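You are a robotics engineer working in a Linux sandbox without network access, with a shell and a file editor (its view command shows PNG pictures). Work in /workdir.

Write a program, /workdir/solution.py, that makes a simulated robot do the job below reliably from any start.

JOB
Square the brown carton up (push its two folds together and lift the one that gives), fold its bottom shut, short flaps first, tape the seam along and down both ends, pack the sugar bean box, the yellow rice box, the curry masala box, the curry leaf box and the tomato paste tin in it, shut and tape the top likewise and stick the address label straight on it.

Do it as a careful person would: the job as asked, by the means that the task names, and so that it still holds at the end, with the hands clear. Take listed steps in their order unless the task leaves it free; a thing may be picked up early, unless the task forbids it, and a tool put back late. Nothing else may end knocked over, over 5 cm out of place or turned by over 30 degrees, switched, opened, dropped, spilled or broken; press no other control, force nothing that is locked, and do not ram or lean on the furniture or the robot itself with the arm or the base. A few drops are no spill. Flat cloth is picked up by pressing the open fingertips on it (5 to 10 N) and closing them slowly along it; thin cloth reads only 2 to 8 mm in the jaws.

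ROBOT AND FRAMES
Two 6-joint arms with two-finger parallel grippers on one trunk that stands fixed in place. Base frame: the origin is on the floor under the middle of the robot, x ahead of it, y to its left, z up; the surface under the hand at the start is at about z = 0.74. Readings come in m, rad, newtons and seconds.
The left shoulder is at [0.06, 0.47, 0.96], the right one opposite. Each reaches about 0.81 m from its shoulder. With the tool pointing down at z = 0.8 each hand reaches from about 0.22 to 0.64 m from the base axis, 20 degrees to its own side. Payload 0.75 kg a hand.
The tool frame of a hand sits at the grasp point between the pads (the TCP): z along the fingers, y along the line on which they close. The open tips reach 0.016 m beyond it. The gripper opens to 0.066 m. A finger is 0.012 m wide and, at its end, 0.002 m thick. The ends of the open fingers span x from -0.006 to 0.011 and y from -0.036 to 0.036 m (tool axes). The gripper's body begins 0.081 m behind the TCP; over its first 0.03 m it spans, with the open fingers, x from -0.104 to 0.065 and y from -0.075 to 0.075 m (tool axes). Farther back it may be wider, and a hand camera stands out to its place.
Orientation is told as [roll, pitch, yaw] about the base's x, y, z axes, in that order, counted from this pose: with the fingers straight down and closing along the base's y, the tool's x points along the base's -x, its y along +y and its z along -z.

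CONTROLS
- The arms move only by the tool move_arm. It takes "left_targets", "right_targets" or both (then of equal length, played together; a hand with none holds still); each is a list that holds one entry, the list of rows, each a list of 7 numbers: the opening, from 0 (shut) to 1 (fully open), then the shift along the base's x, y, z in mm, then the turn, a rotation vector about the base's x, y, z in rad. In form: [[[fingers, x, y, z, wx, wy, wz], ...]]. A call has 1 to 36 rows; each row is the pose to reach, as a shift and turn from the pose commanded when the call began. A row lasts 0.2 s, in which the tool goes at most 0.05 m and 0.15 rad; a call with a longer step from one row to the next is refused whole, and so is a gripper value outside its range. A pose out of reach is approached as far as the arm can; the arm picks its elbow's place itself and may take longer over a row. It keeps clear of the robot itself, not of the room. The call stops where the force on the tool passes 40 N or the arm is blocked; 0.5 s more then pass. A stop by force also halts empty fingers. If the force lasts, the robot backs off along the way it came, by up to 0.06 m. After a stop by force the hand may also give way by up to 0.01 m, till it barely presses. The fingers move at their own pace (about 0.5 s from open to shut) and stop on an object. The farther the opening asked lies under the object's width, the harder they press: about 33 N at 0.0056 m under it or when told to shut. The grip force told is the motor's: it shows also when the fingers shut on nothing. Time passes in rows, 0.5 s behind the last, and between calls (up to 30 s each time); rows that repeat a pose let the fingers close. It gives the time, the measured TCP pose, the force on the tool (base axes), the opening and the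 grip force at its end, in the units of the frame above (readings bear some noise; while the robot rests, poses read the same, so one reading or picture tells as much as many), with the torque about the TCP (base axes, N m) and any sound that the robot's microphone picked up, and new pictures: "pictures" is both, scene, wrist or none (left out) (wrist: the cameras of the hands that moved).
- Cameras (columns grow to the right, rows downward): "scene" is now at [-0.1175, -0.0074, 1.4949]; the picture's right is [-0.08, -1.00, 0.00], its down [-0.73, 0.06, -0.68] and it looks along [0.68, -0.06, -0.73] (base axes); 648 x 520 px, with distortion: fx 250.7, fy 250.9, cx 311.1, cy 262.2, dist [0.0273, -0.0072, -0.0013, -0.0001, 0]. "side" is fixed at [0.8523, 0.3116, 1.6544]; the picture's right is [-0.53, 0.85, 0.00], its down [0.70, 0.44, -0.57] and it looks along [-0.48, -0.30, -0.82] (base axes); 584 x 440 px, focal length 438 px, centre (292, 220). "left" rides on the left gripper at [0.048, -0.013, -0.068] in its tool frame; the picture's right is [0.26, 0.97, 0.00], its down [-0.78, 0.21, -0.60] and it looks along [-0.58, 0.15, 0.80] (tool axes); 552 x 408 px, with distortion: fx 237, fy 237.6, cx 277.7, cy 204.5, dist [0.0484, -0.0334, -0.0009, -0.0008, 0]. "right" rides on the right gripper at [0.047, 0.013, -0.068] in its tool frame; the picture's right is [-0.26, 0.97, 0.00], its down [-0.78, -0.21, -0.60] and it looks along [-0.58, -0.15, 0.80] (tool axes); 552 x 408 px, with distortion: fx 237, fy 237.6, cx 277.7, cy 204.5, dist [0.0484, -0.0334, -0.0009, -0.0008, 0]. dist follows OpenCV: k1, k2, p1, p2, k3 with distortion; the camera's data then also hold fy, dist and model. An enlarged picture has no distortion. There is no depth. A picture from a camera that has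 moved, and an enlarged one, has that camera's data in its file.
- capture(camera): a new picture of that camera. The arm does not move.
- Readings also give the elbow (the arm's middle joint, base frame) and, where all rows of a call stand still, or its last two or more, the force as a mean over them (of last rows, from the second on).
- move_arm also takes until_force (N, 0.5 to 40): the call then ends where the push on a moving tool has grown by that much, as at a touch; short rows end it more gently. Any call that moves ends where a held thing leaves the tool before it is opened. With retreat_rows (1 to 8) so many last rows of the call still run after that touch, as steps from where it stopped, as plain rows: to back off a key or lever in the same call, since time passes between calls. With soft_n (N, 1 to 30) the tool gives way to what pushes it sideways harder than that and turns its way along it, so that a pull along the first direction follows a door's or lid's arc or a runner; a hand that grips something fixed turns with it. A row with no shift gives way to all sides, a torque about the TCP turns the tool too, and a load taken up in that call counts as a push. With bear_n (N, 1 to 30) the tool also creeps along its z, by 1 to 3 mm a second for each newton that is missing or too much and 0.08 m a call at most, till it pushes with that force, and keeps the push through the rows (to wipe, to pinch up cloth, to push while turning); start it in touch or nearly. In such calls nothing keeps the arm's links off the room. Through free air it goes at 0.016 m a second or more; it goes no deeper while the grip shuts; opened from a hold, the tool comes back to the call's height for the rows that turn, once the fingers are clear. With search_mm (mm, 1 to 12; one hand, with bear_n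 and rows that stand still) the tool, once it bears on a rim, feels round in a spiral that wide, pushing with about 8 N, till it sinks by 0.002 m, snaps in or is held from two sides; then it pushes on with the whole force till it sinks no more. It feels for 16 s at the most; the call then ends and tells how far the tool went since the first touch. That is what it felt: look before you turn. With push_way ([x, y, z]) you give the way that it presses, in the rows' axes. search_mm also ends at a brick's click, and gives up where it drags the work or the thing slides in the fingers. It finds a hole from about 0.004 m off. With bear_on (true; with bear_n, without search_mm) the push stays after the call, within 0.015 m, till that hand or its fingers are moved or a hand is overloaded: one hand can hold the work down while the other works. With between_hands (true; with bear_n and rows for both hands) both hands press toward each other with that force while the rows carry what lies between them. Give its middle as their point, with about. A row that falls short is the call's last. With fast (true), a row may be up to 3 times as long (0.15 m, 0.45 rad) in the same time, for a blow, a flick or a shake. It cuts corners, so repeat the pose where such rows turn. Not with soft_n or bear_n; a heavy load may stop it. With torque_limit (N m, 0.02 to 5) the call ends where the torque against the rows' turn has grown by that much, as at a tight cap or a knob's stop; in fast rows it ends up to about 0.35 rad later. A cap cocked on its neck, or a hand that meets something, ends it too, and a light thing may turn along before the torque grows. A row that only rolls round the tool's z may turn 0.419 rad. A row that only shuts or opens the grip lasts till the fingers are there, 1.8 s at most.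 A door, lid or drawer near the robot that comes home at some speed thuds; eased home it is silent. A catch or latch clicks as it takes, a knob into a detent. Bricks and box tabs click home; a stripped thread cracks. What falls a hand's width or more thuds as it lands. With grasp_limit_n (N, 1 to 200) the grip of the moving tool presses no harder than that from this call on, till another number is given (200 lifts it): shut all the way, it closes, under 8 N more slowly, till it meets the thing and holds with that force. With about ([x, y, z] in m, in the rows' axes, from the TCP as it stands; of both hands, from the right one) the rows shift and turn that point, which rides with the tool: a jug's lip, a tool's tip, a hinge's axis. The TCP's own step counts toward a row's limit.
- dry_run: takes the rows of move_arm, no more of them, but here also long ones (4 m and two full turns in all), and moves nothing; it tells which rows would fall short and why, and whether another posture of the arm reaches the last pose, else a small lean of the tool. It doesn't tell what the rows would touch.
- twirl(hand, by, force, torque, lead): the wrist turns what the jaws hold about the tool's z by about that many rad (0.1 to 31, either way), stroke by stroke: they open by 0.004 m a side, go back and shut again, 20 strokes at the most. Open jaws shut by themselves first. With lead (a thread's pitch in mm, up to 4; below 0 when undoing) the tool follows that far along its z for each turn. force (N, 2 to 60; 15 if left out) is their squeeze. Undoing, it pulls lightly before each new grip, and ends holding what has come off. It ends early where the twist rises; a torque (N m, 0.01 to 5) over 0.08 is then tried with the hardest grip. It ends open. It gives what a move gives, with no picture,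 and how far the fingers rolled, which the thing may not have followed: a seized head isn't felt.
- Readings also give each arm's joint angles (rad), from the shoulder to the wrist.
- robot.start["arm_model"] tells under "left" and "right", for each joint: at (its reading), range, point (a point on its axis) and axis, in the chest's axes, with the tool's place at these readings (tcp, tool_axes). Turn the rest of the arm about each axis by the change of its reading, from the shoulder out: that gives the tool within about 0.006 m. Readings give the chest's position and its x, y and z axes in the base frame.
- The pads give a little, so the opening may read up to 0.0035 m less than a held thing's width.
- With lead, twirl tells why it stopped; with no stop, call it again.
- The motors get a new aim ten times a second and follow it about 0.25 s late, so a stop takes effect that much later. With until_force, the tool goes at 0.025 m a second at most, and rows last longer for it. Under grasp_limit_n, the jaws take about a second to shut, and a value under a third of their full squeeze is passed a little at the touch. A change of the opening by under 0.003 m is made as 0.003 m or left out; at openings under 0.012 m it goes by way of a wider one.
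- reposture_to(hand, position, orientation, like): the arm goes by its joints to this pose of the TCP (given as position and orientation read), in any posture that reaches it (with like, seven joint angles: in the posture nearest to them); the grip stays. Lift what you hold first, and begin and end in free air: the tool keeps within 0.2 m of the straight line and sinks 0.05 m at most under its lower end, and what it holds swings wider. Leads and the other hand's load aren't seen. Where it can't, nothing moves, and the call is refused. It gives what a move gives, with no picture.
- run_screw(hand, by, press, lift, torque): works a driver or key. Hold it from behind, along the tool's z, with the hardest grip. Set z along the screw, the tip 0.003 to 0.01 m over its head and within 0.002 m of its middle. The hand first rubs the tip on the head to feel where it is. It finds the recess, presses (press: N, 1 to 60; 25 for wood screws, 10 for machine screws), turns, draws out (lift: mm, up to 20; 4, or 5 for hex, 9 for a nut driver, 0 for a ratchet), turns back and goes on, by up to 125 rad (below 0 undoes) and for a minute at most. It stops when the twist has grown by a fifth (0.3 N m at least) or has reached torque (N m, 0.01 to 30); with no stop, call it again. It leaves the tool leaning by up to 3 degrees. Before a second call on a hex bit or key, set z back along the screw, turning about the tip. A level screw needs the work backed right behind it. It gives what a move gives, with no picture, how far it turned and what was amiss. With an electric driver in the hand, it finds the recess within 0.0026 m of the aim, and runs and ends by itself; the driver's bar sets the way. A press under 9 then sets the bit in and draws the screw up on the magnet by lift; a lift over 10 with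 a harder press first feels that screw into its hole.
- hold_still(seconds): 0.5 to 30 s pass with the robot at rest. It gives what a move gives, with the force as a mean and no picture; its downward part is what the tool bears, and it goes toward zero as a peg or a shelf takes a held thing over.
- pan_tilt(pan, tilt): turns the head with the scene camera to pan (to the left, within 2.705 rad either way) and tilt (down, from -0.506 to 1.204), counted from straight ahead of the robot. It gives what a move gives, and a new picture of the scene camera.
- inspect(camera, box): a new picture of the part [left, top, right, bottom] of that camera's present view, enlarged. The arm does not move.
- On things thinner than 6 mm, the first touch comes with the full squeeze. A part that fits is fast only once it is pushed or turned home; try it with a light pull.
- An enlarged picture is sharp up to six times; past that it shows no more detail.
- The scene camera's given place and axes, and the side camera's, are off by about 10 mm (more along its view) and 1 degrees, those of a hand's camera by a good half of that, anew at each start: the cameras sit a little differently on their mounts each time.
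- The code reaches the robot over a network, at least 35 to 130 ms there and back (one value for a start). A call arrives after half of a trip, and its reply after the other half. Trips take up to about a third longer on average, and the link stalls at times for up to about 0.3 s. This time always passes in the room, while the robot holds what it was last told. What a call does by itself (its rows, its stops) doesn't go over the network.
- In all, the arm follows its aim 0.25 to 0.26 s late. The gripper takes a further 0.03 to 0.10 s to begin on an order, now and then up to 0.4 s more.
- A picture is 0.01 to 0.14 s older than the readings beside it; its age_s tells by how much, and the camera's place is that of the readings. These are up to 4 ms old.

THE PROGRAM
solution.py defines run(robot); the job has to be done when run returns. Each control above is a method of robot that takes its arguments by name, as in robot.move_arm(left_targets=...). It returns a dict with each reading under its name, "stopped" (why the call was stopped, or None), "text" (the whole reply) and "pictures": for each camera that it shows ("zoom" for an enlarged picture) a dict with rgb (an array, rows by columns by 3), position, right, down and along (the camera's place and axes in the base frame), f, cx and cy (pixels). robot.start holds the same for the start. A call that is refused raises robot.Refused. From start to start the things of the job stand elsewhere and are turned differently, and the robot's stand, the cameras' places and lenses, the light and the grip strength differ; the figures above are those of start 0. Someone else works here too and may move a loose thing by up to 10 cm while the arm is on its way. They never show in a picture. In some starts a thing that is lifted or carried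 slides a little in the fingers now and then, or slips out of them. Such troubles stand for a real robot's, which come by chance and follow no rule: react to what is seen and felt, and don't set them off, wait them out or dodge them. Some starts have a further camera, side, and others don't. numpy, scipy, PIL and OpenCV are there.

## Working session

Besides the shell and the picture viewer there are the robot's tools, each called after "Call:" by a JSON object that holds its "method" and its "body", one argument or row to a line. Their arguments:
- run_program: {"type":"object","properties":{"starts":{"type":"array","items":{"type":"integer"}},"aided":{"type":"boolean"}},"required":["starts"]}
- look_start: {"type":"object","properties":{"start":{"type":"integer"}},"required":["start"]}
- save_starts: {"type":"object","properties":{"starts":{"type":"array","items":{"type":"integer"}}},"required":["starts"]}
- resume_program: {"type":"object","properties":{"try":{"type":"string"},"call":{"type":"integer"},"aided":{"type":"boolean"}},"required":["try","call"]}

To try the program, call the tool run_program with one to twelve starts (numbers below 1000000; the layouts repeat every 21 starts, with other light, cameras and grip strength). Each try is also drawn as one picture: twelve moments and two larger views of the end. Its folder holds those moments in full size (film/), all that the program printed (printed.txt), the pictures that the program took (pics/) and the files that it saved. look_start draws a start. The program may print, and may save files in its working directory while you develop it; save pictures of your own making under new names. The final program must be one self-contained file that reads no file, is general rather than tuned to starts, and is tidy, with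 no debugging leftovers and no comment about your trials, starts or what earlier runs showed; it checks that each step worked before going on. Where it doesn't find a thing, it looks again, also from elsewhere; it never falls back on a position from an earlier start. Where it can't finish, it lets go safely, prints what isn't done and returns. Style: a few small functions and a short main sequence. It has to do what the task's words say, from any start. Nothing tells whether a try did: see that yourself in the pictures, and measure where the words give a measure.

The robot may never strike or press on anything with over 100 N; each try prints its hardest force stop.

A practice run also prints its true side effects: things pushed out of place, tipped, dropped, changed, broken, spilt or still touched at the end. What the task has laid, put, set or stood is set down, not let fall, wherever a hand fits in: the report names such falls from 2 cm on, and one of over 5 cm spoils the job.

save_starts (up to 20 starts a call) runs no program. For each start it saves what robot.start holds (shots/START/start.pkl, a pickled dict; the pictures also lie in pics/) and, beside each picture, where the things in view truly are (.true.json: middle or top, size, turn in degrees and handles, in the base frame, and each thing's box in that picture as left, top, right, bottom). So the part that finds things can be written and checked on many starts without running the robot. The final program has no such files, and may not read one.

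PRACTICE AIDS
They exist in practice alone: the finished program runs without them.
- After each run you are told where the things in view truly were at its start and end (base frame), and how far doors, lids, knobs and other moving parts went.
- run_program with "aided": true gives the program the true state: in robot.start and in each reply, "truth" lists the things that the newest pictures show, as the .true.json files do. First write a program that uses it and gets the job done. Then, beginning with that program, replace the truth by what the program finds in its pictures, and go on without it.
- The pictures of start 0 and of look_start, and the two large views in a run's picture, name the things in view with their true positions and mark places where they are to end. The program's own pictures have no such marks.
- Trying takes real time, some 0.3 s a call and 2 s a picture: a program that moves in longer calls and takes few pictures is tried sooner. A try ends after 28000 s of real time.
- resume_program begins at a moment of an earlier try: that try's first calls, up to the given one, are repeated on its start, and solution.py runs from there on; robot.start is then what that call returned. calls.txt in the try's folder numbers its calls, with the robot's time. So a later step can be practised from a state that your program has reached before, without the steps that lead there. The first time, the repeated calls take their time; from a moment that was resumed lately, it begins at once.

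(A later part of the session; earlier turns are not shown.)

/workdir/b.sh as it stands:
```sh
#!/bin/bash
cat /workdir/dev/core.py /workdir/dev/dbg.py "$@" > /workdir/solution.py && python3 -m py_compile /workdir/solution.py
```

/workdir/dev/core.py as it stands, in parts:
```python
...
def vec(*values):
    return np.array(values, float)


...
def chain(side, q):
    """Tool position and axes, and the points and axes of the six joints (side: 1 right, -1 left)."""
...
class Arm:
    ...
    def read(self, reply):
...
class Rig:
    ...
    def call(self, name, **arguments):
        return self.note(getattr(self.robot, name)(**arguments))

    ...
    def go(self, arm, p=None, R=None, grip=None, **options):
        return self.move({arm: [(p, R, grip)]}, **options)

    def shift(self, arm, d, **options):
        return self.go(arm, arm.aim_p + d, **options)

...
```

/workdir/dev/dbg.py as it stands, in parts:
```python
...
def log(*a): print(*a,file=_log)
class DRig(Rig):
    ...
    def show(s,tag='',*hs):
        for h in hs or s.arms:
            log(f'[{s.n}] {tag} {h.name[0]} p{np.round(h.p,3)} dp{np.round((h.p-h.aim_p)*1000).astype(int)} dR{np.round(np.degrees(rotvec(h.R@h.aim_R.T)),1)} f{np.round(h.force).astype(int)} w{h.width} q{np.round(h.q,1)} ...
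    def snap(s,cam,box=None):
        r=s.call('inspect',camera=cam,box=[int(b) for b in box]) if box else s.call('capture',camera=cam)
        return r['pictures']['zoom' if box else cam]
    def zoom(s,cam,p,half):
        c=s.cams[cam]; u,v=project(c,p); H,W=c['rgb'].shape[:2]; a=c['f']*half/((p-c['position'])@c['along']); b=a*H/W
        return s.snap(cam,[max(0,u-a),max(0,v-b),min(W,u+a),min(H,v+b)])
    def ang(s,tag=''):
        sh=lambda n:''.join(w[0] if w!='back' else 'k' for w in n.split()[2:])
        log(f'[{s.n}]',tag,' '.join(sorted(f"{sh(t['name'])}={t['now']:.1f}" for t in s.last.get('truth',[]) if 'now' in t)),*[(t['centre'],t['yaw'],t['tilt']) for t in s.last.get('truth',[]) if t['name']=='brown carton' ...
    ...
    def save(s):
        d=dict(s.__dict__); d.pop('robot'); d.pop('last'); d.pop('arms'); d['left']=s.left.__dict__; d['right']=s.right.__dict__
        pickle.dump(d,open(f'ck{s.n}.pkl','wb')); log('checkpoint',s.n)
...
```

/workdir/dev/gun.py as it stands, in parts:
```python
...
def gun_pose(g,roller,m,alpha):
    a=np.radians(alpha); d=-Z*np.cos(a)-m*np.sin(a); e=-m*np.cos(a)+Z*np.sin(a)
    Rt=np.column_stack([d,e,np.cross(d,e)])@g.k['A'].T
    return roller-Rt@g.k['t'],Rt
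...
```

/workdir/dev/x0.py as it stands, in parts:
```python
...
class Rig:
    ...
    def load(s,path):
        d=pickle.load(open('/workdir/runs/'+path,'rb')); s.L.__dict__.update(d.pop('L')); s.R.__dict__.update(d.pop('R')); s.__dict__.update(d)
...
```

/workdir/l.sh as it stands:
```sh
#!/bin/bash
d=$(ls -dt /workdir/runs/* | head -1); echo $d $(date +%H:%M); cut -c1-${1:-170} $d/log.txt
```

View /workdir/tmp/m.png

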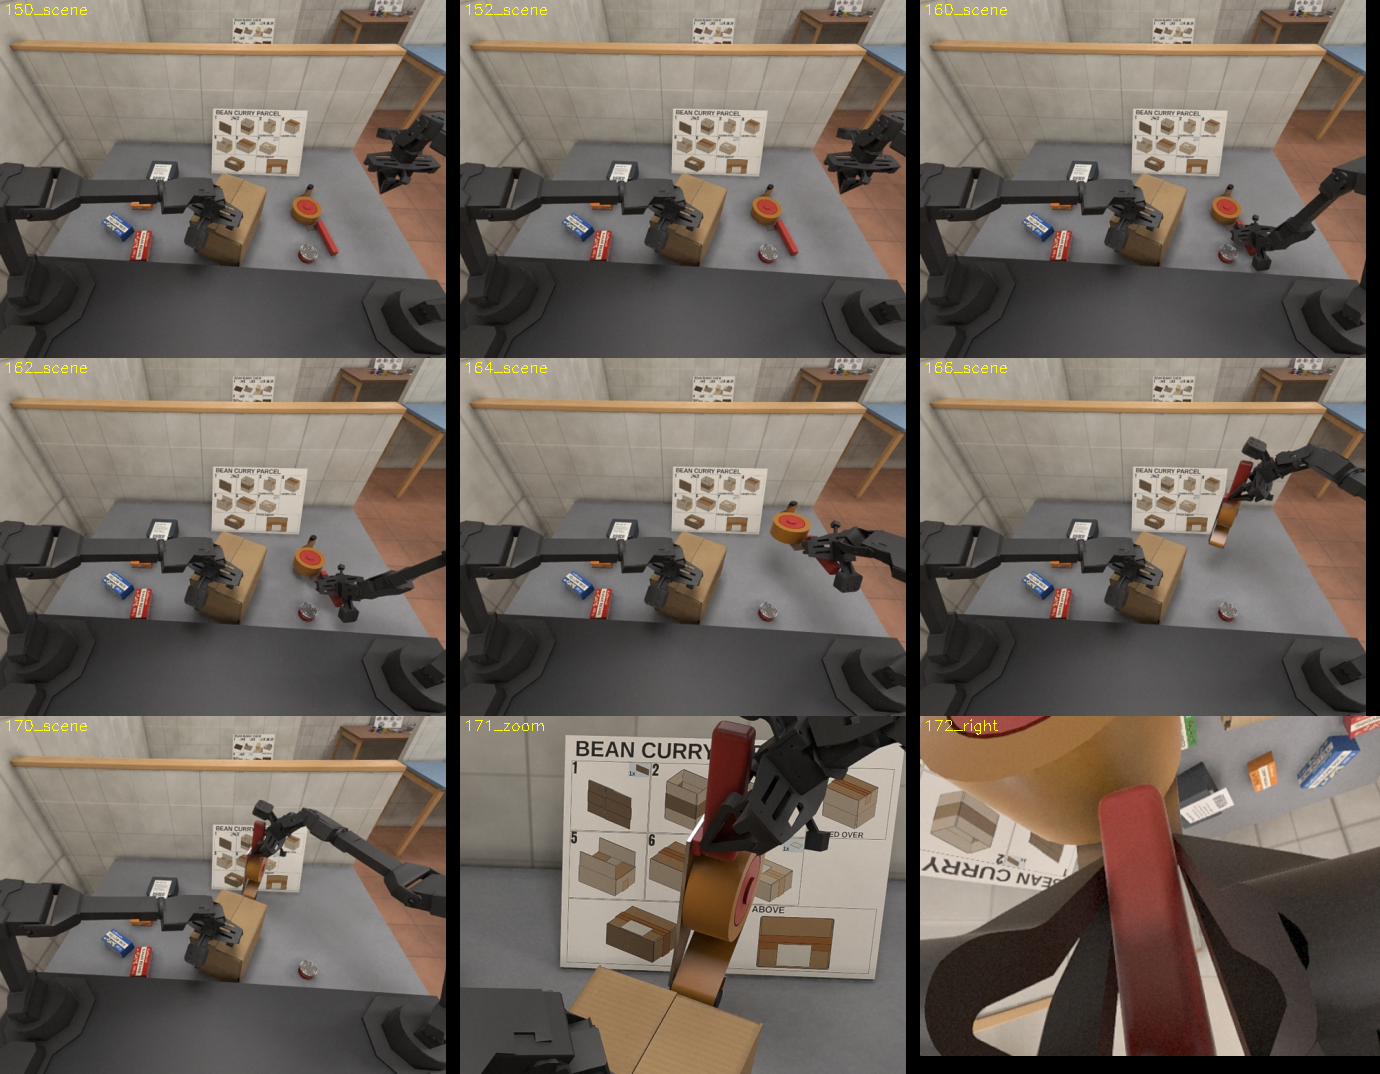

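```bash
cd /workdir && cat > dev/e29.py <<'E'
def tape_tools(g):
    L,R=g.arms; far,m=g.k['far']; w=np.cross(m,Z); B=np.array([m,w,Z])
    def to(along,up,a,pic=False,speed=.04):
        c=far+m*along+Z*up+w*.003; ok=g.go(R,*gun_pose(g,c,m,a),speed=speed,spin=.4); roller=R.p+R.R@g.k['t']
        if pic: g.zoom('scene',roller,pic)
        log(g.n,along,up,a,(B@(roller-c)*1000).round(),(B@R.force).round(),(B@L.force).round(),[(t['centre'],t['yaw']) for t in g.last['truth'] if t['name']=='brown carton'] if pic else '')
    return far,m,w,to
def run(robot):
    g=DRig(robot,'041_start11/ck139'); L,R=g.arms; far,m,w,to=tape_tools(g)
    for a in (-.016,-.008,-.002,.004): to(a,-.045,3)
    to(.004,-.002,3); to(.008,.004,6); to(.03,.002,10); to(.08,.001,10,.12)
    p=L.aim_p.copy(); g.shift(L,Z*.05,speed=.06); g.go(L,vec(.38,.3,1.02)); g.snap('scene'); g.ang('left off')
    to(.16,.001,30,.12); to(.236,.001,50,.14); g.save()
    q=far+m*.07; q[2]=p[2]; g.go(L,q+Z*.06,free=True); g.go(L,q,speed=.05); g.show('pin',L); g.snap('left')
    to(.244,.0,52); to(.247,-.006,55,.14); to(.245,-.02,55); to(.245,-.05,55,.14); g.save()
E
./b.sh dev/gun.py dev/box.py dev/job.py dev/e29.py
```

```text
(no output)
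```

Call:
{"method": "resume_program", "body": {
  "try": "041_start11",
  "call": 139,
  "aided": true
}}

```text
start 11: the program ran to its end; ended at 250 s after 25 calls; force stops 0; side effects: pk carton back bottom is still touched; pk carton front bottom is still touched; pk gun is still touched; picture: runs/042_start11/film.png
truly, at the start (base frame, m): brown carton middle [0.376, 0.075, 0.742], turned -90.0 degrees; sugar bean box middle [0.261, 0.299, 0.761], turned -174.0 degrees; brown carton inside top [0.331, 0.075, 0.828], turned -90.0 degrees; yellow rice box middle [0.339, 0.416, 0.761], turned -121.0 degrees; curry masala box middle [0.463, 0.358, 0.755], turned 91.0 degrees; curry leaf box middle [0.564, 0.127, 0.754], turned -107.0 degrees; tomato paste tin middle [0.271, -0.285, 0.759], turned -90.0 degrees; address label middle [0.591, 0.3, 0.815], turned -90.0 degrees; brown carton back wall middle [0.376, -0.095, 0.752], turned to 178.0 degrees (shut 90.0, open 0.0); brown carton back bottom flap middle [0.282, -0.095, 0.752], turned to 0.0 degrees (shut 90.0, open 0.0); brown carton right bottom flap middle [0.286, -0.13, 0.745], turned to -0.0 degrees (shut 90.0, open 0.0); brown carton back top flap middle [0.47, -0.095, 0.752], turned to 0.0 degrees (shut 90.0, open 0.0); brown carton right top flap middle [0.466, -0.13, 0.745], turned to -0.0 degrees (shut 90.0, open 0.0); brown carton front bottom flap middle [0.282, 0.075, 0.742], turned to 0.0 degrees (shut 90.0, open 0.0); brown carton left wall middle [0.376, 0.11, 0.749], turned to 2.0 degrees (shut 90.0, open 0.0); brown carton left bottom flap middle [0.286, 0.11, 0.749], turned to 0.0 degrees (shut 90.0, open 0.0)
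truly, at the end (base frame, m): brown carton middle [0.307, -0.092, 0.876], turned -23.0 degrees; sugar bean box middle [0.261, 0.299, 0.761], turned -174.0 degrees; brown carton inside top [0.341, -0.012, 0.921], turned -23.0 degrees; yellow rice box middle [0.339, 0.416, 0.761], turned -121.0 degrees; curry masala box middle [0.463, 0.358, 0.755], turned 91.0 degrees; curry leaf box middle [0.564, 0.127, 0.754], turned -107.0 degrees; tomato paste tin middle [0.271, -0.285, 0.759], turned -90.0 degrees; address label middle [0.591, 0.3, 0.815], turned -90.0 degrees; brown carton right bottom flap middle [0.417, -0.042, 0.92], turned to 94.0 degrees (shut 90.0, open 0.0); brown carton back bottom flap middle [0.364, 0.026, 0.927], turned to 90.3 degrees (shut 90.0, open 0.0); brown carton front bottom flap middle [0.324, -0.052, 0.927], turned to 89.8 degrees (shut 90.0, open 0.0); red tape gun middle [0.155, 0.074, 1.041], turned -28.0 degrees; brown carton right wall middle [0.456, -0.06, 0.876], turned to 87.7 degrees (shut 90.0, open 0.0); brown carton back wall middle [0.381, 0.066, 0.876], turned to 92.3 degrees (shut 90.0, open 0.0); brown carton left bottom flap middle [0.271, 0.016, 0.923], turned to 90.2 degrees (shut 90.0, open 0.0); brown carton left wall middle [0.232, 0.034, 0.876], turned to 87.7 degrees (shut 90.0, open 0.0)
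truly, parts that move: brown carton back wall turns from 90 (shut) to 0 (open) degrees: 178 at the start, 92.3 to 178 on the way, 92.3 at the end; brown carton back bottom flap turns from 90 (shut) to 0 (open) degrees: 0 at the start, 0 to 90.3 on the way, 90.3 at the end; brown carton right bottom flap turns from 90 (shut) to 0 (open) degrees: -0 at the start, -0 to 94 on the way, 94 at the end; brown carton back top flap turns from 90 (shut) to 0 (open) degrees: 0 at the start, 0 to 0 on the way, 0 at the end; brown carton right top flap turns from 90 (shut) to 0 (open) degrees: -0 at the start, -0 to -0 on the way, 0 at the end; brown carton front bottom flap turns from 90 (shut) to 0 (open) degrees: 0 at the start, 0 to 90.3 on the way, 89.8 at the end; brown carton left wall turns from 90 (shut) to 0 (open) degrees: 2 at the start, 2 to 87.7 on the way, 87.7 at the end; brown carton left bottom flap turns from 90 (shut) to 0 (open) degrees: 0 at the start, 0 to 90.3 on the way, 90.2 at the end
```

```bash
cd /workdir && ./l.sh 220; python3 mont.py last '*zoom*,*left' 3 460
```

```text
/workdir/runs/042_start11 01:31
140 -0.016 -0.045 3 [ 0.  0. -0.] [-6.  9. -2.] [ 3. -1. 18.] 
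141 -0.008 -0.045 3 [-1.  1.  1.] [-6.  9. -1.] [ 3. -0. 17.] 
142 -0.002 -0.045 3 [-7. -2.  0.] [-7.  9. -2.] [ 4. -0. 17.] 
143 0.004 -0.045 3 [-12.  -3.   0.] [-8.  9. -2.] [ 4. -1. 18.] 
144 0.004 -0.002 3 [-8. -0.  3.] [ 3. -7. -8.] [ 2. -2. 18.] 
145 0.008 0.004 6 [-6. -0.  5.] [-5.  9.  2.] [ 2. -0. 17.] 
146 0.03 0.002 10 [-2.  2.  8.] [-4.  9.  3.] [ 3. -1. 17.] 
148 0.08 0.001 10 [-2.  3.  9.] [-3.  9.  2.] [ 3. -0. 18.] [([0.308, -0.089, 0.876], -23.0)]
[149]  text: ['heard: rip']
[151] left off fbf=90.1 kbf=89.9 kw=92.3 lbf=90.2 lw=87.7 rbf=94.0 rw=87.7 ([0.308, -0.089, 0.876], -23.0, 90)
[152]  text: ['heard: rip, rip']
153 0.16 0.001 30 [-4.  4.  8.] [-2. -6. -4.] [-4. -1.  0.] [([0.308, -0.089, 0.876], -23.0)]
[154]  text: ['heard: rip']
155 0.236 0.001 50 [-1.  2.  6.] [-6. -7. -6.] [-4.  0. -0.] [([0.308, -0.089, 0.876], -23.0)]
checkpoint 155
[156]  text: ['heard: snap, rip']
[157] pin l p[ 0.391 -0.033  0.943] dp[-1 -2 16] dR[-1.  -1.1 -0.2] f[ 0 -4 17] w0.0655 q[ 1.   0.8  0.8 -0.2  1.3 -2.5]
159 0.244 0.0 52 [-2.  2.  6.] [-6. -6. -4.] [-0. -4. 16.] 
161 0.247 -0.006 55 [-4.  4. 12.] [-5. -6. -2.] [-2. -4. 16.] [([0.307, -0.092, 0.876], -23.0)]
162 0.245 -0.02 55 [-9.  5. 20.] [4. 2. 7.] [-1. -3. 14.] 
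[163]  text: ['heard: rip']
164 0.245 -0.05 55 [-14.   8.  36.] [ 2.  1. 11.] [-1. -2. 15.] [([0.307, -0.092, 0.876], -23.0)]
checkpoint 164
/workdir/runs/042_start11 6
```

View /workdir/tmp/m.png

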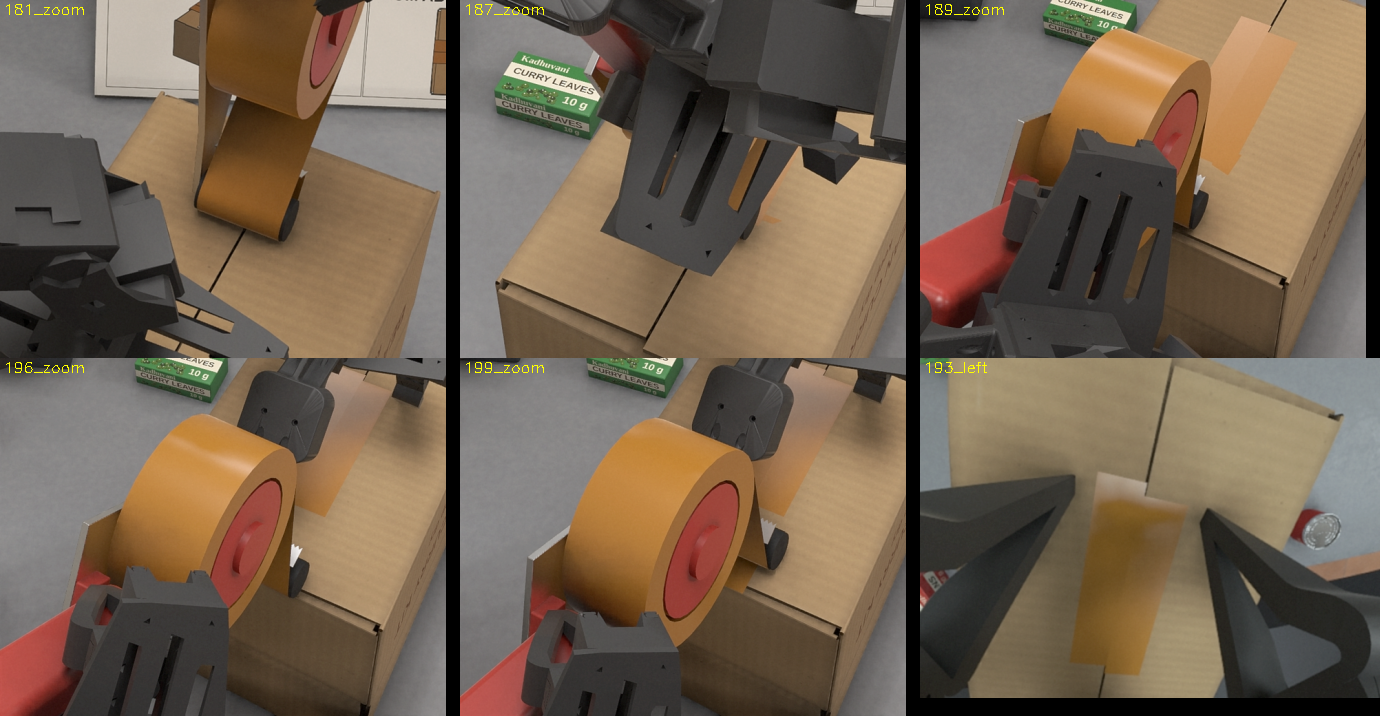

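```bash
cd /workdir && cat > dev/tt.py <<'E'
def tape_tools(g):
    L,R=g.arms; far,m=g.k['far']; w=np.cross(m,Z); B=np.array([m,w,Z])
    def to(along,up,a,pic=False,speed=.04,say=True,side=0):
        c=far+m*along+Z*up+w*(.003+side); ok=g.go(R,*gun_pose(g,c,m,a),speed=speed,spin=.4,hold=1); roller=R.p+R.R@g.k['t']
        if pic: g.zoom('scene',roller,pic)
        if say: log(g.n,round(along,3),round(up,3),a,(B@(roller-c)*1000).round(),(B@R.force).round(),[(t['centre'],t['yaw']) for t in g.last['truth'] if t['name']=='brown carton'] if pic else '')
    return far,m,w,to
E
cat > dev/e30.py <<'E'
def run(robot):
    g=DRig(robot,'042_start11/ck155'); L,R=g.arms; far,m,w,to=tape_tools(g)
    g.call('hold_still',seconds=.5)
    to(.22,.04,40,say=0); to(.02,.04,10,say=0,speed=.15); log('-- stick threshold')
    for k,up in enumerate((.012,.008,.004,0,-.004,-.008)): to(.02+.008*k,up,10)
    to(.09,-.004,10,.12); log('-- lean forward')
    for a in (20,30,35,40,45,50,55,60): to(.09,-.004,a)
    to(.1,-.004,60,.12); to(.1,-.004,10); to(.14,-.004,10); log('-- lean back')
    for a in (0,-10,-20,-25,-30,-35): to(.14,-.004,a)
    to(.14,-.004,-35,.12); to(.14,-.004,10); to(.18,-.004,10); log('-- lift')
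    for up in (.015,.025,.04,.06): to(.18,up,10)
    to(.18,.06,10,.12)
E
./b.sh dev/gun.py dev/box.py dev/job.py dev/tt.py dev/e30.py
```

```text
(no output)
```

Call:
{"method": "resume_program", "body": {
  "try": "042_start11",
  "call": 155,
  "aided": true
}}

```text
start 11: the program ran to its end; ended at 299 s after 39 calls; force stops 0; side effects: pk gun is still touched; picture: runs/043_start11/film.png
truly, at the start (base frame, m): brown carton middle [0.376, 0.075, 0.742], turned -90.0 degrees; sugar bean box middle [0.261, 0.299, 0.761], turned -174.0 degrees; brown carton inside top [0.331, 0.075, 0.828], turned -90.0 degrees; yellow rice box middle [0.339, 0.416, 0.761], turned -121.0 degrees; curry masala box middle [0.463, 0.358, 0.755], turned 91.0 degrees; curry leaf box middle [0.564, 0.127, 0.754], turned -107.0 degrees; tomato paste tin middle [0.271, -0.285, 0.759], turned -90.0 degrees; address label middle [0.591, 0.3, 0.815], turned -90.0 degrees; brown carton back wall middle [0.376, -0.095, 0.752], turned to 178.0 degrees (shut 90.0, open 0.0); brown carton back bottom flap middle [0.282, -0.095, 0.752], turned to 0.0 degrees (shut 90.0, open 0.0); brown carton right bottom flap middle [0.286, -0.13, 0.745], turned to -0.0 degrees (shut 90.0, open 0.0); brown carton back top flap middle [0.47, -0.095, 0.752], turned to 0.0 degrees (shut 90.0, open 0.0); brown carton right top flap middle [0.466, -0.13, 0.745], turned to -0.0 degrees (shut 90.0, open 0.0); brown carton front bottom flap middle [0.282, 0.075, 0.742], turned to 0.0 degrees (shut 90.0, open 0.0); brown carton left wall middle [0.376, 0.11, 0.749], turned to 2.0 degrees (shut 90.0, open 0.0); brown carton left bottom flap middle [0.286, 0.11, 0.749], turned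 to 0.0 degrees (shut 90.0, open 0.0)
truly, at the end (base frame, m): brown carton middle [0.308, -0.089, 0.876], turned -23.0 degrees; sugar bean box middle [0.261, 0.299, 0.761], turned -174.0 degrees; brown carton inside top [0.341, -0.009, 0.921], turned -23.0 degrees; yellow rice box middle [0.339, 0.416, 0.761], turned -121.0 degrees; curry masala box middle [0.463, 0.358, 0.755], turned 91.0 degrees; curry leaf box middle [0.564, 0.127, 0.754], turned -107.0 degrees; tomato paste tin middle [0.271, -0.285, 0.759], turned -90.0 degrees; address label middle [0.591, 0.3, 0.815], turned -90.0 degrees; red tape gun middle [0.315, 0.003, 1.14], turned -35.0 degrees; brown carton left bottom flap middle [0.271, 0.018, 0.923], turned to 89.7 degrees (shut 90.0, open 0.0); brown carton back bottom flap middle [0.364, 0.028, 0.928], turned to 89.4 degrees (shut 90.0, open 0.0); brown carton front bottom flap middle [0.324, -0.05, 0.928], turned to 89.4 degrees (shut 90.0, open 0.0); brown carton back wall middle [0.38, 0.068, 0.876], turned to 92.3 degrees (shut 90.0, open 0.0); brown carton right bottom flap middle [0.417, -0.039, 0.92], turned to 93.9 degrees (shut 90.0, open 0.0); brown carton left wall middle [0.232, 0.036, 0.876], turned to 87.7 degrees (shut 90.0, open 0.0); label feeder middle [0.617, 0.3, 0.777], turned -90.0 degrees
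truly, parts that move: brown carton back wall turns from 90 (shut) to 0 (open) degrees: 178 at the start, 92.3 to 178 on the way, 92.3 at the end; brown carton back bottom flap turns from 90 (shut) to 0 (open) degrees: 0 at the start, 0 to 90.3 on the way, 89.4 at the end; brown carton right bottom flap turns from 90 (shut) to 0 (open) degrees: -0 at the start, -0 to 94 on the way, 93.9 at the end; brown carton back top flap turns from 90 (shut) to 0 (open) degrees: 0 at the start, 0 to 0 on the way, 0 at the end; brown carton right top flap turns from 90 (shut) to 0 (open) degrees: -0 at the start, -0 to -0 on the way, 0 at the end; brown carton front bottom flap turns from 90 (shut) to 0 (open) degrees: 0 at the start, 0 to 90.3 on the way, 89.4 at the end; brown carton left wall turns from 90 (shut) to 0 (open) degrees: 2 at the start, 2 to 87.7 on the way, 87.7 at the end; brown carton left bottom flap turns from 90 (shut) to 0 (open) degrees: 0 at the start, 0 to 90.3 on the way, 89.7 at the end
```

```bash
cd /workdir && ./l.sh 220; python3 mont.py last '*zoom*' 4 400
```

```text
/workdir/runs/043_start11 01:34
[158]  text: ['heard: snap']
-- stick threshold
159 0.02 0.012 10 [-1.  0. -0.] [-4. 10.  0.] 
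160 0.028 0.008 10 [-1.  1.  3.] [-3.  9.  1.] 
161 0.036 0.004 10 [-3.  2.  7.] [-3.  9.  2.] 
[162]  text: ['heard: rip']
162 0.044 0 10 [-3.  2. 11.] [-4.  8.  4.] 
163 0.052 -0.004 10 [-6.  3. 16.] [-4.  7.  5.] 
[164]  text: ['heard: rip']
164 0.06 -0.008 10 [-7.  4. 20.] [-4.  6.  7.] 
[165]  text: ['heard: rip']
166 0.09 -0.004 10 [-5.  3. 16.] [-2.  5.  2.] [([0.308, -0.089, 0.876], -23.0)]
-- lean forward
167 0.09 -0.004 20 [-2.  3. 15.] [-2.  3. -1.] 
168 0.09 -0.004 30 [-4.  5. 13.] [-0. -0.  4.] 
169 0.09 -0.004 35 [-5.  4. 13.] [1. 0. 4.] 
170 0.09 -0.004 40 [-5.  4. 12.] [-0.  1.  3.] 
171 0.09 -0.004 45 [-5.  3. 11.] [-1. -2.  0.] 
172 0.09 -0.004 50 [-5.  2. 11.] [0. 1. 2.] 
173 0.09 -0.004 55 [-4.  2. 10.] [1. 1. 0.] 
174 0.09 -0.004 60 [-4.  3. 10.] [-1.  1.  1.] 
176 0.1 -0.004 60 [-4.  3. 10.] [-3. -7. -3.] [([0.308, -0.089, 0.876], -23.0)]
[177]  text: ['heard: rip, rip']
177 0.1 -0.004 10 [-7.  6. 15.] [ 0. -5.  0.] 
[178]  text: ['heard: rip']
178 0.14 -0.004 10 [-4.  3. 15.] [-2.  4.  2.] 
-- lean back
179 0.14 -0.004 0 [-3.  8. 17.] [ 1. -5.  1.] 
180 0.14 -0.004 -10 [ 1.  8. 17.] [ 1. -3.  2.] 
181 0.14 -0.004 -20 [ 3.  8. 18.] [ 2. -5.  1.] 
182 0.14 -0.004 -25 [ 3.  8. 17.] [ 4. -6.  0.] 
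183 0.14 -0.004 -30 [ 4.  7. 17.] [ 5. -6. -1.] 
184 0.14 -0.004 -35 [ 4.  6. 17.] [ 3. -6.  0.] 
186 0.14 -0.004 -35 [ 4.  6. 17.] [ 4. -6.  1.] [([0.308, -0.089, 0.876], -23.0)]
[187]  text: ['heard: rip']
187 0.14 -0.004 10 [ 2.  5. 15.] [-0.  5.  1.] 
[188]  text: ['heard: rip']
188 0.18 -0.004 10 [-3.  3. 15.] [-2.  0.  2.] 
-- lift
189 0.18 0.015 10 [1. 1. 1.] [-0. -8. -8.] 
190 0.18 0.025 10 [1. 2. 2.] [-0. -8. -8.] 
191 0.18 0.04 10 [0. 1. 2.] [-1. -8. -8.] 
192 0.18 0.06 10 [1. 2. 2.] [ -0.  -8. -10.] 
194 0.18 0.06 10 [1. 2. 2.] [ -0.  -8. -10.] [([0.308, -0.089, 0.876], -23.0)]
/workdir/runs/043_start11 5
```

View /workdir/tmp/m.png

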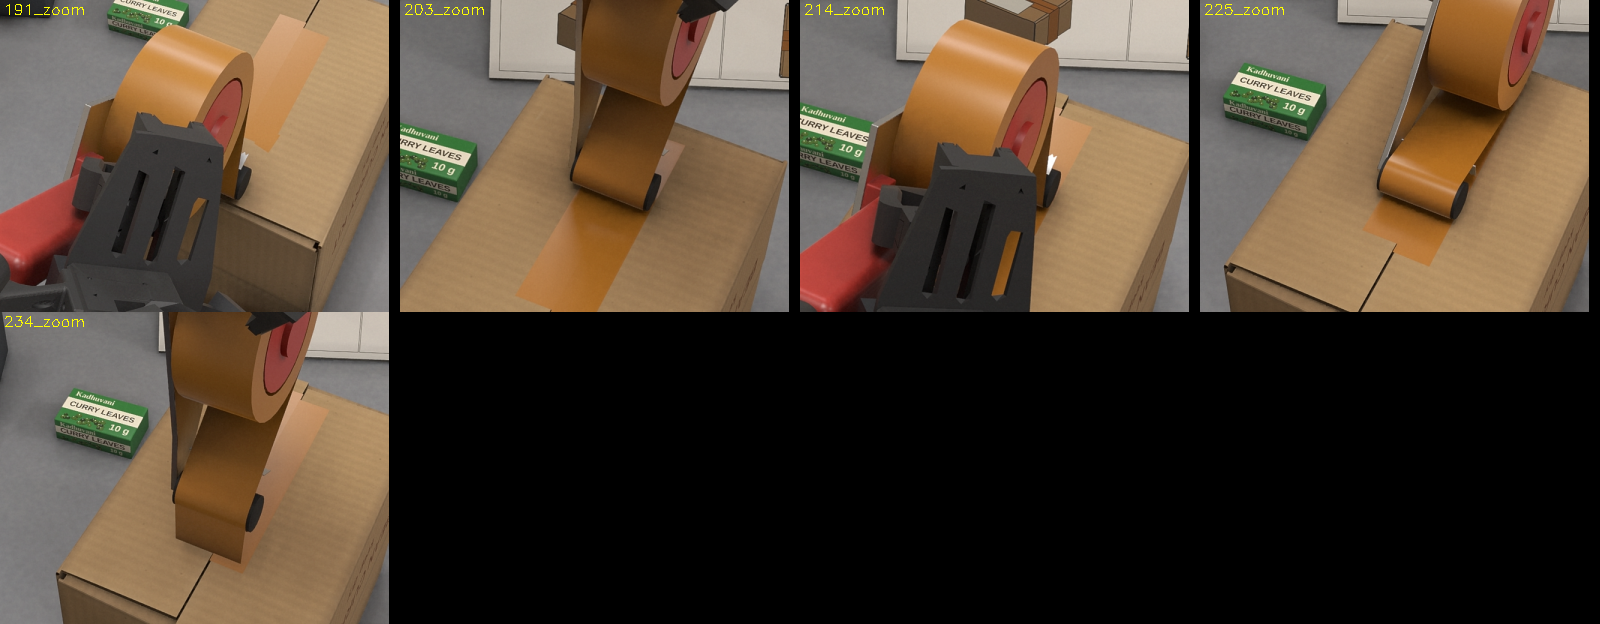

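```bash
cd /workdir && ls runs/00[1-4]*/pics | grep -v json | tr '\n' ' '; python3 mont.py 016 '*zoom' 4 400
```

```text
runs/002_start0/pics: 000_left.png 000_right.png 000_scene.png 000_side.png 001_left.png 001_right.png 001_scene.png 002_zoom.png 003_zoom.png 004_zoom.png 005_zoom.png 006_zoom.png 007_zoom.png  runs/003_start11/pics: 000_left.png 000_right.png 000_scene.png 000_side.png 004_zoom.png 005_zoom.png 006_left.png 007_right.png 011_zoom.png 012_zoom.png 013_zoom.png 014_zoom.png 015_left.png 016_right.png  runs/004_start11/pics: 017_right.png 023_zoom.png 025_zoom.png 028_zoom.png 030_zoom.png 032_zoom.png 034_zoom.png 036_zoom.png 039_zoom.png 041_zoom.png 043_zoom.png 045_zoom.png 048_zoom.png 051_zoom.png /workdir/runs/016_start11 7
```

View /workdir/tmp/m.png

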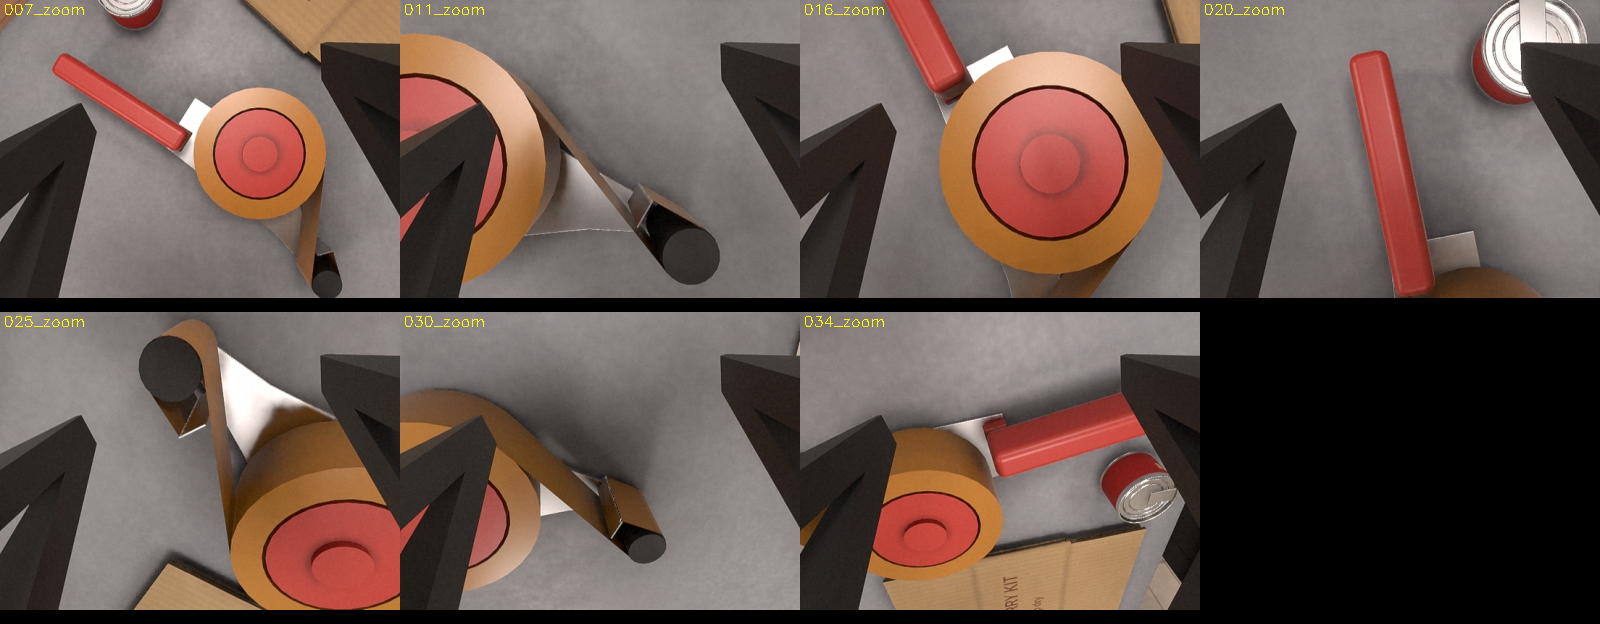

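```bash
cd /workdir && python3 - <<'E'
import cv2,numpy as np
a=cv2.imread('runs/042_start11/pics/189_zoom.png'); b=cv2.imread('runs/042_start11/pics/199_zoom.png'); c=cv2.imread('runs/043_start11/pics/234_zoom.png'); print(a.shape)
H,W=a.shape[:2]
cr=lambda im,x,y:cv2.resize(im[int(y*H)-110:int(y*H)+110,int(x*W)-110:int(x*W)+110],None,fx=2.2,fy=2.2,interpolation=cv2.INTER_CUBIC)
cv2.imwrite('tmp/m.png',np.hstack([cr(a,.63,.52),cr(b,.66,.53),cr(c,.56,.68)]))
E
sed -n '150,175p' runs/042_start11/calls.txt | cut -c1-150; sed -n '154,162p' runs/043_start11/calls.txt | cut -c1-150
```

```text
(520, 648, 3)
150 232.8 s move_arm
151 232.8 s capture
152 237.2 s move_arm
153 237.3 s inspect
154 241.4 s move_arm
155 241.5 s inspect
156 243.8 s move_arm
157 245.6 s move_arm
158 245.6 s capture
159 246.6 s move_arm
160 247.8 s move_arm
161 247.8 s inspect
162 248.8 s move_arm
163 250.1 s move_arm
164 250.2 s inspect
154 241.4 s move_arm
155 241.5 s inspect
156 242.6 s hold_still
157 245.3 s move_arm
158 248.1 s move_arm
159 249.6 s move_arm
160 250.8 s move_arm
161 251.9 s move_arm
162 253.1 s move_arm
```

View /workdir/tmp/m.png

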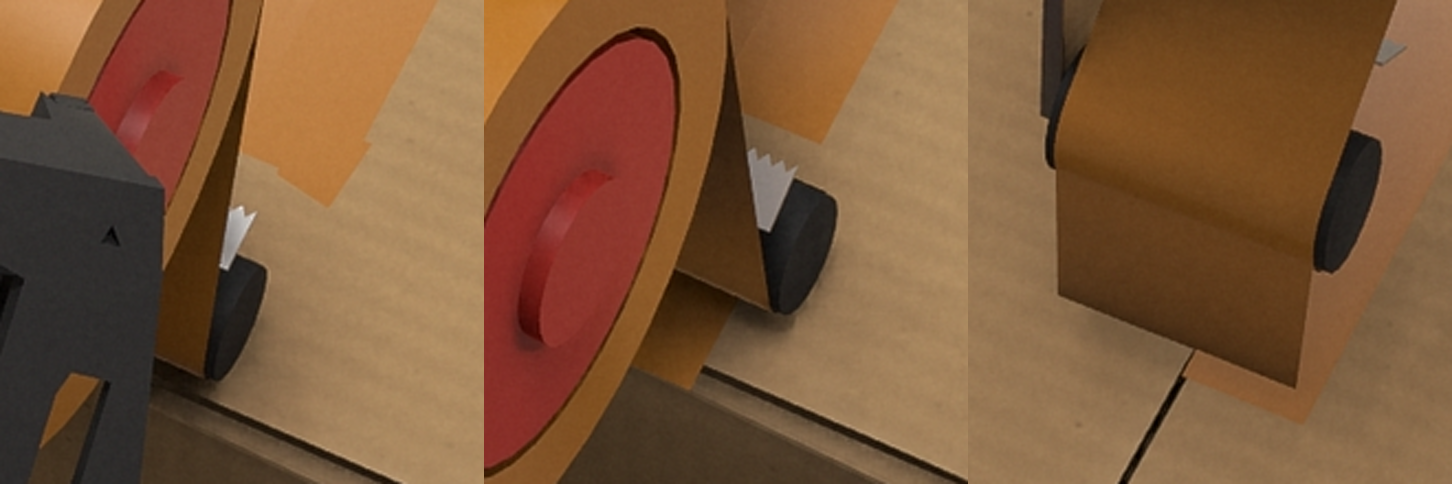

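```bash
cd /workdir && cat > dev/e31.py <<'E'
def run(robot):
    g=DRig(robot,'041_start11/ck139'); L,R=g.arms; far,m,w,to=tape_tools(g)
    to(-.016,-.048,3,say=0); to(.006,-.048,3); to(.012,-.048,3)
    to(.012,-.012,3); to(.012,-.001,5); to(.014,.002,8); to(.03,-.006,10); to(.08,-.006,10)
    p=L.aim_p.copy(); g.shift(L,Z*.05,speed=.06); g.go(L,vec(.38,.3,1.02))
    to(.16,-.006,15); to(.23,-.006,25,.14)
    q=far+m*.06; q[2]=p[2]; g.go(L,q+Z*.06,free=True); g.go(L,q,speed=.05); g.save()
    to(.245,-.004,30); to(.252,-.004,35,.08); to(.254,-.012,45,.08); to(.244,-.025,50); to(.238,-.035,50); to(.238,-.052,50,.1); g.save()
    for a in (44,38,32,26): to(.238,-.052,a,.1*(a in(38,26)))
    to(.28,-.052,35,.1)
E
./b.sh dev/gun.py dev/box.py dev/job.py dev/tt.py dev/e31.py
```

```text
(no output)
```

Call:
{"method": "resume_program", "body": {
  "try": "041_start11",
  "call": 139,
  "aided": true
}}

```text
start 11: the program ran to its end; ended at 262 s after 32 calls; force stops 0; side effects: pk carton back bottom is still touched; pk gun is still touched; picture: runs/044_start11/film.png
truly, at the start (base frame, m): brown carton middle [0.376, 0.075, 0.742], turned -90.0 degrees; sugar bean box middle [0.261, 0.299, 0.761], turned -174.0 degrees; brown carton inside top [0.331, 0.075, 0.828], turned -90.0 degrees; yellow rice box middle [0.339, 0.416, 0.761], turned -121.0 degrees; curry masala box middle [0.463, 0.358, 0.755], turned 91.0 degrees; curry leaf box middle [0.564, 0.127, 0.754], turned -107.0 degrees; tomato paste tin middle [0.271, -0.285, 0.759], turned -90.0 degrees; address label middle [0.591, 0.3, 0.815], turned -90.0 degrees; brown carton back wall middle [0.376, -0.095, 0.752], turned to 178.0 degrees (shut 90.0, open 0.0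); brown carton back bottom flap middle [0.282, -0.095, 0.752], turned to 0.0 degrees (shut 90.0, open 0.0); brown carton right bottom flap middle [0.286, -0.13, 0.745], turned to -0.0 degrees (shut 90.0, open 0.0); brown carton back top flap middle [0.47, -0.095, 0.752], turned to 0.0 degrees (shut 90.0, open 0.0); brown carton right top flap middle [0.466, -0.13, 0.745], turned to -0.0 degrees (shut 90.0, open 0.0); brown carton front bottom flap middle [0.282, 0.075, 0.742], turned to 0.0 degrees (shut 90.0, open 0.0); brown carton left wall middle [0.376, 0.11, 0.749], turned to 2.0 degrees (shut 90.0, open 0.0); brown carton left bottom flap middle [0.286, 0.11, 0.749], turned to 0.0 degrees (shut 90.0, open 0.0)
truly, at the end (base frame, m): brown carton middle [0.315, -0.096, 0.876], turned -20.0 degrees; sugar bean box middle [0.261, 0.299, 0.761], turned -174.0 degrees; brown carton inside top [0.345, -0.015, 0.921], turned -20.0 degrees; yellow rice box middle [0.339, 0.416, 0.761], turned -121.0 degrees; curry masala box middle [0.463, 0.358, 0.755], turned 91.0 degrees; curry leaf box middle [0.564, 0.127, 0.754], turned -107.0 degrees; tomato paste tin middle [0.271, -0.285, 0.759], turned -90.0 degrees; address label middle [0.591, 0.3, 0.815], turned -90.0 degrees; brown carton right bottom flap middle [0.422, -0.041, 0.92], turned to 93.9 degrees (shut 90.0, open 0.0); brown carton back bottom flap middle [0.365, 0.024, 0.927], turned to 90.3 degrees (shut 90.0, open 0.0); red tape gun middle [0.154, 0.055, 1.034], turned -67.0 degrees; brown carton front bottom flap middle [0.33, -0.056, 0.927], turned to 90.2 degrees (shut 90.0, open 0.0); brown carton back wall middle [0.38, 0.065, 0.876], turned to 92.3 degrees (shut 90.0, open 0.0); brown carton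 left bottom flap middle [0.273, 0.009, 0.923], turned to 90.3 degrees (shut 90.0, open 0.0); brown carton right top flap middle [0.462, -0.057, 0.787], turned to 0.0 degrees (shut 90.0, open 0.0); brown carton left wall middle [0.233, 0.026, 0.876], turned to 87.7 degrees (shut 90.0, open 0.0)
truly, parts that move: brown carton back wall turns from 90 (shut) to 0 (open) degrees: 178 at the start, 92.3 to 178 on the way, 92.3 at the end; brown carton back bottom flap turns from 90 (shut) to 0 (open) degrees: 0 at the start, 0 to 90.3 on the way, 90.3 at the end; brown carton right bottom flap turns from 90 (shut) to 0 (open) degrees: -0 at the start, -0 to 94 on the way, 93.9 at the end; brown carton back top flap turns from 90 (shut) to 0 (open) degrees: 0 at the start, 0 to 0.6 on the way, 0.6 at the end; brown carton right top flap turns from 90 (shut) to 0 (open) degrees: -0 at the start, -0 to -0 on the way, 0 at the end; brown carton front bottom flap turns from 90 (shut) to 0 (open) degrees: 0 at the start, 0 to 90.3 on the way, 90.2 at the end; brown carton left wall turns from 90 (shut) to 0 (open) degrees: 2 at the start, 2 to 87.7 on the way, 87.7 at the end; brown carton left bottom flap turns from 90 (shut) to 0 (open) degrees: 0 at the start, 0 to 90.3 on the way, 90.3 at the end
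```

```bash
cd /workdir && ./l.sh 220; python3 mont.py last '*zoom*' 4 400
```

```text
/workdir/runs/044_start11 01:37
141 0.006 -0.048 3 [-14.  -3.   0.] [-9.  8. -2.] 
[142]  text: ['heard: rip']
142 0.012 -0.048 3 [-17.  -4.   1.] [-9.  8. -2.] 
[143]  text: ['heard: rip']
143 0.012 -0.012 3 [-16.  -3.   3.] [ 1. -8. -9.] 
144 0.012 -0.001 5 [-11.  -1.   5.] [-3.  1. -7.] 
145 0.014 0.002 8 [-9. -2.  6.] [-6.  8.  3.] 
[146]  text: ['heard: rip']
146 0.03 -0.006 10 [-18.  -0.  16.] [-7.  8.  4.] 
[147]  text: ['heard: rip, rip']
147 0.08 -0.006 10 [-5.  4. 17.] [-3.  7.  5.] 
[150]  text: ['heard: rip, rip']
150 0.16 -0.006 15 [-4.  4. 16.] [-1.  4.  4.] 
[151]  text: ['heard: rip, rip']
152 0.23 -0.006 25 [-8.  6. 14.] [-2. -5. -2.] [([0.308, -0.089, 0.876], -23.0)]
[153]  text: ['heard: snap']
checkpoint 154
155 0.245 -0.004 30 [1. 2. 3.] [-4. -8. -7.] 
157 0.252 -0.004 35 [1. 2. 3.] [-2. -4. -4.] [([0.308, -0.091, 0.877], -23.0)]
159 0.254 -0.012 45 [1. 3. 4.] [-5. -5. -6.] [([0.308, -0.091, 0.877], -23.0)]
160 0.244 -0.025 50 [1. 0. 2.] [ 0.  1. -2.] 
161 0.238 -0.035 50 [ 4. -0.  1.] [ 8.  9. -4.] 
163 0.238 -0.052 50 [4. 5. 8.] [5. 2. 3.] [([0.309, -0.092, 0.876], -22.0)]
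checkpoint 163
164 0.238 -0.052 44 [7. 3. 7.] [ 9.  8. -0.] 
166 0.238 -0.052 38 [9. 2. 7.] [ 9.  7. -0.] [([0.311, -0.093, 0.876], -21.0)]
167 0.238 -0.052 32 [11.  4.  8.] [8. 8. 2.] 
169 0.238 -0.052 26 [12.  4.  9.] [7. 7. 1.] [([0.314, -0.095, 0.876], -20.0)]
171 0.28 -0.052 35 [1. 2. 3.] [-5. -7. -6.] [([0.315, -0.096, 0.876], -20.0)]
/workdir/runs/044_start11 7
```

View /workdir/tmp/m.png

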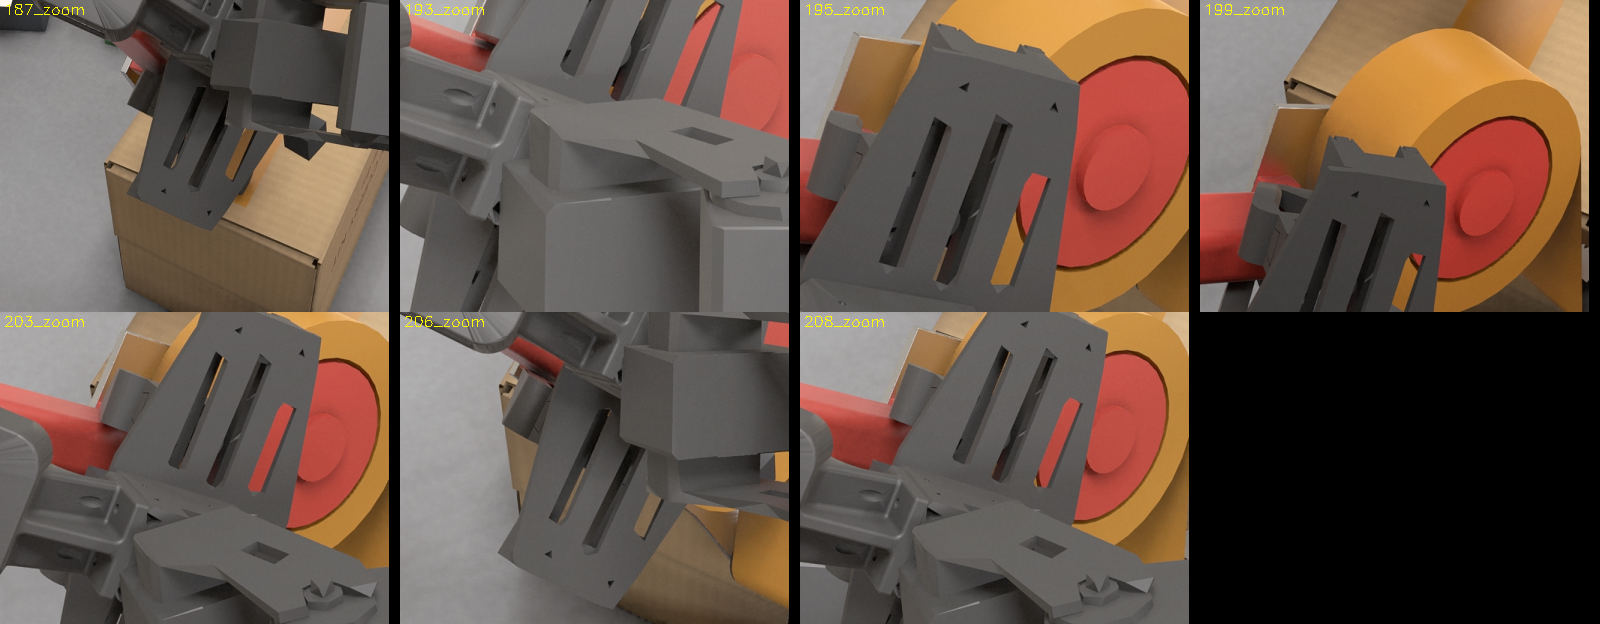

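```bash
cd /workdir && ls runs/044_start11/film; python3 - <<'E'
import pickle,cv2,glob
exec(open('dev/core.py').read())
np.set_printoptions(precision=3,suppress=True)
d=pickle.load(open('runs/044_start11/ck154.pkl','rb')); far,m=d['k']['far']; w=np.cross(m,Z); B=np.array([m,w,Z])
for n in('left','right'):
    a=d[n]; print(n,B@(a['p']-far),'\n',B@a['R'],a['q']); print((chain(a['side'],a['q'])[2]-far)@B.T)
fs=sorted(glob.glob('runs/044_start11/film/*'))
ims=[cv2.resize(cv2.imread(f)[130:370,170:470],None,fx=1.3,fy=1.3) for f in fs[3:11]]
cv2.imwrite('tmp/m.png',np.vstack([np.hstack(ims[:4]),np.hstack(ims[4:8])]))
E
```

```text
00_219s.png
01_219s.png
02_219s.png
03_219s.png
04_231s.png
05_231s.png
06_244s.png
07_244s.png
08_257s.png
09_257s.png
10_262s.png
11_262s.png
left [ 0.061 -0.002  0.014] 
 [[-0.951  0.004 -0.308]
 [-0.002 -1.    -0.007]
 [ 0.308  0.006 -0.951]] [ 1.038  0.809  0.732 -0.181  1.344 -2.5  ]
[[ 0.574  0.326  0.031]
 [ 0.574  0.326  0.031]
 [ 0.365  0.175  0.196]
 [ 0.122 -0.001  0.205]
 [ 0.122 -0.001  0.205]
 [ 0.122 -0.001  0.205]]
right [0.276 0.006 0.187] 
 [[-0.274  0.902 -0.333]
 [-0.753  0.014  0.658]
 [-0.598 -0.431 -0.676]] [ 1.499  0.262  1.254 -0.649  1.08   0.334]
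[[ 0.198 -0.535  0.031]
 [ 0.198 -0.535  0.031]
 [ 0.243 -0.408  0.306]
 [ 0.343 -0.125  0.322]
 [ 0.343 -0.125  0.322]
 [ 0.343 -0.125  0.322]]
```

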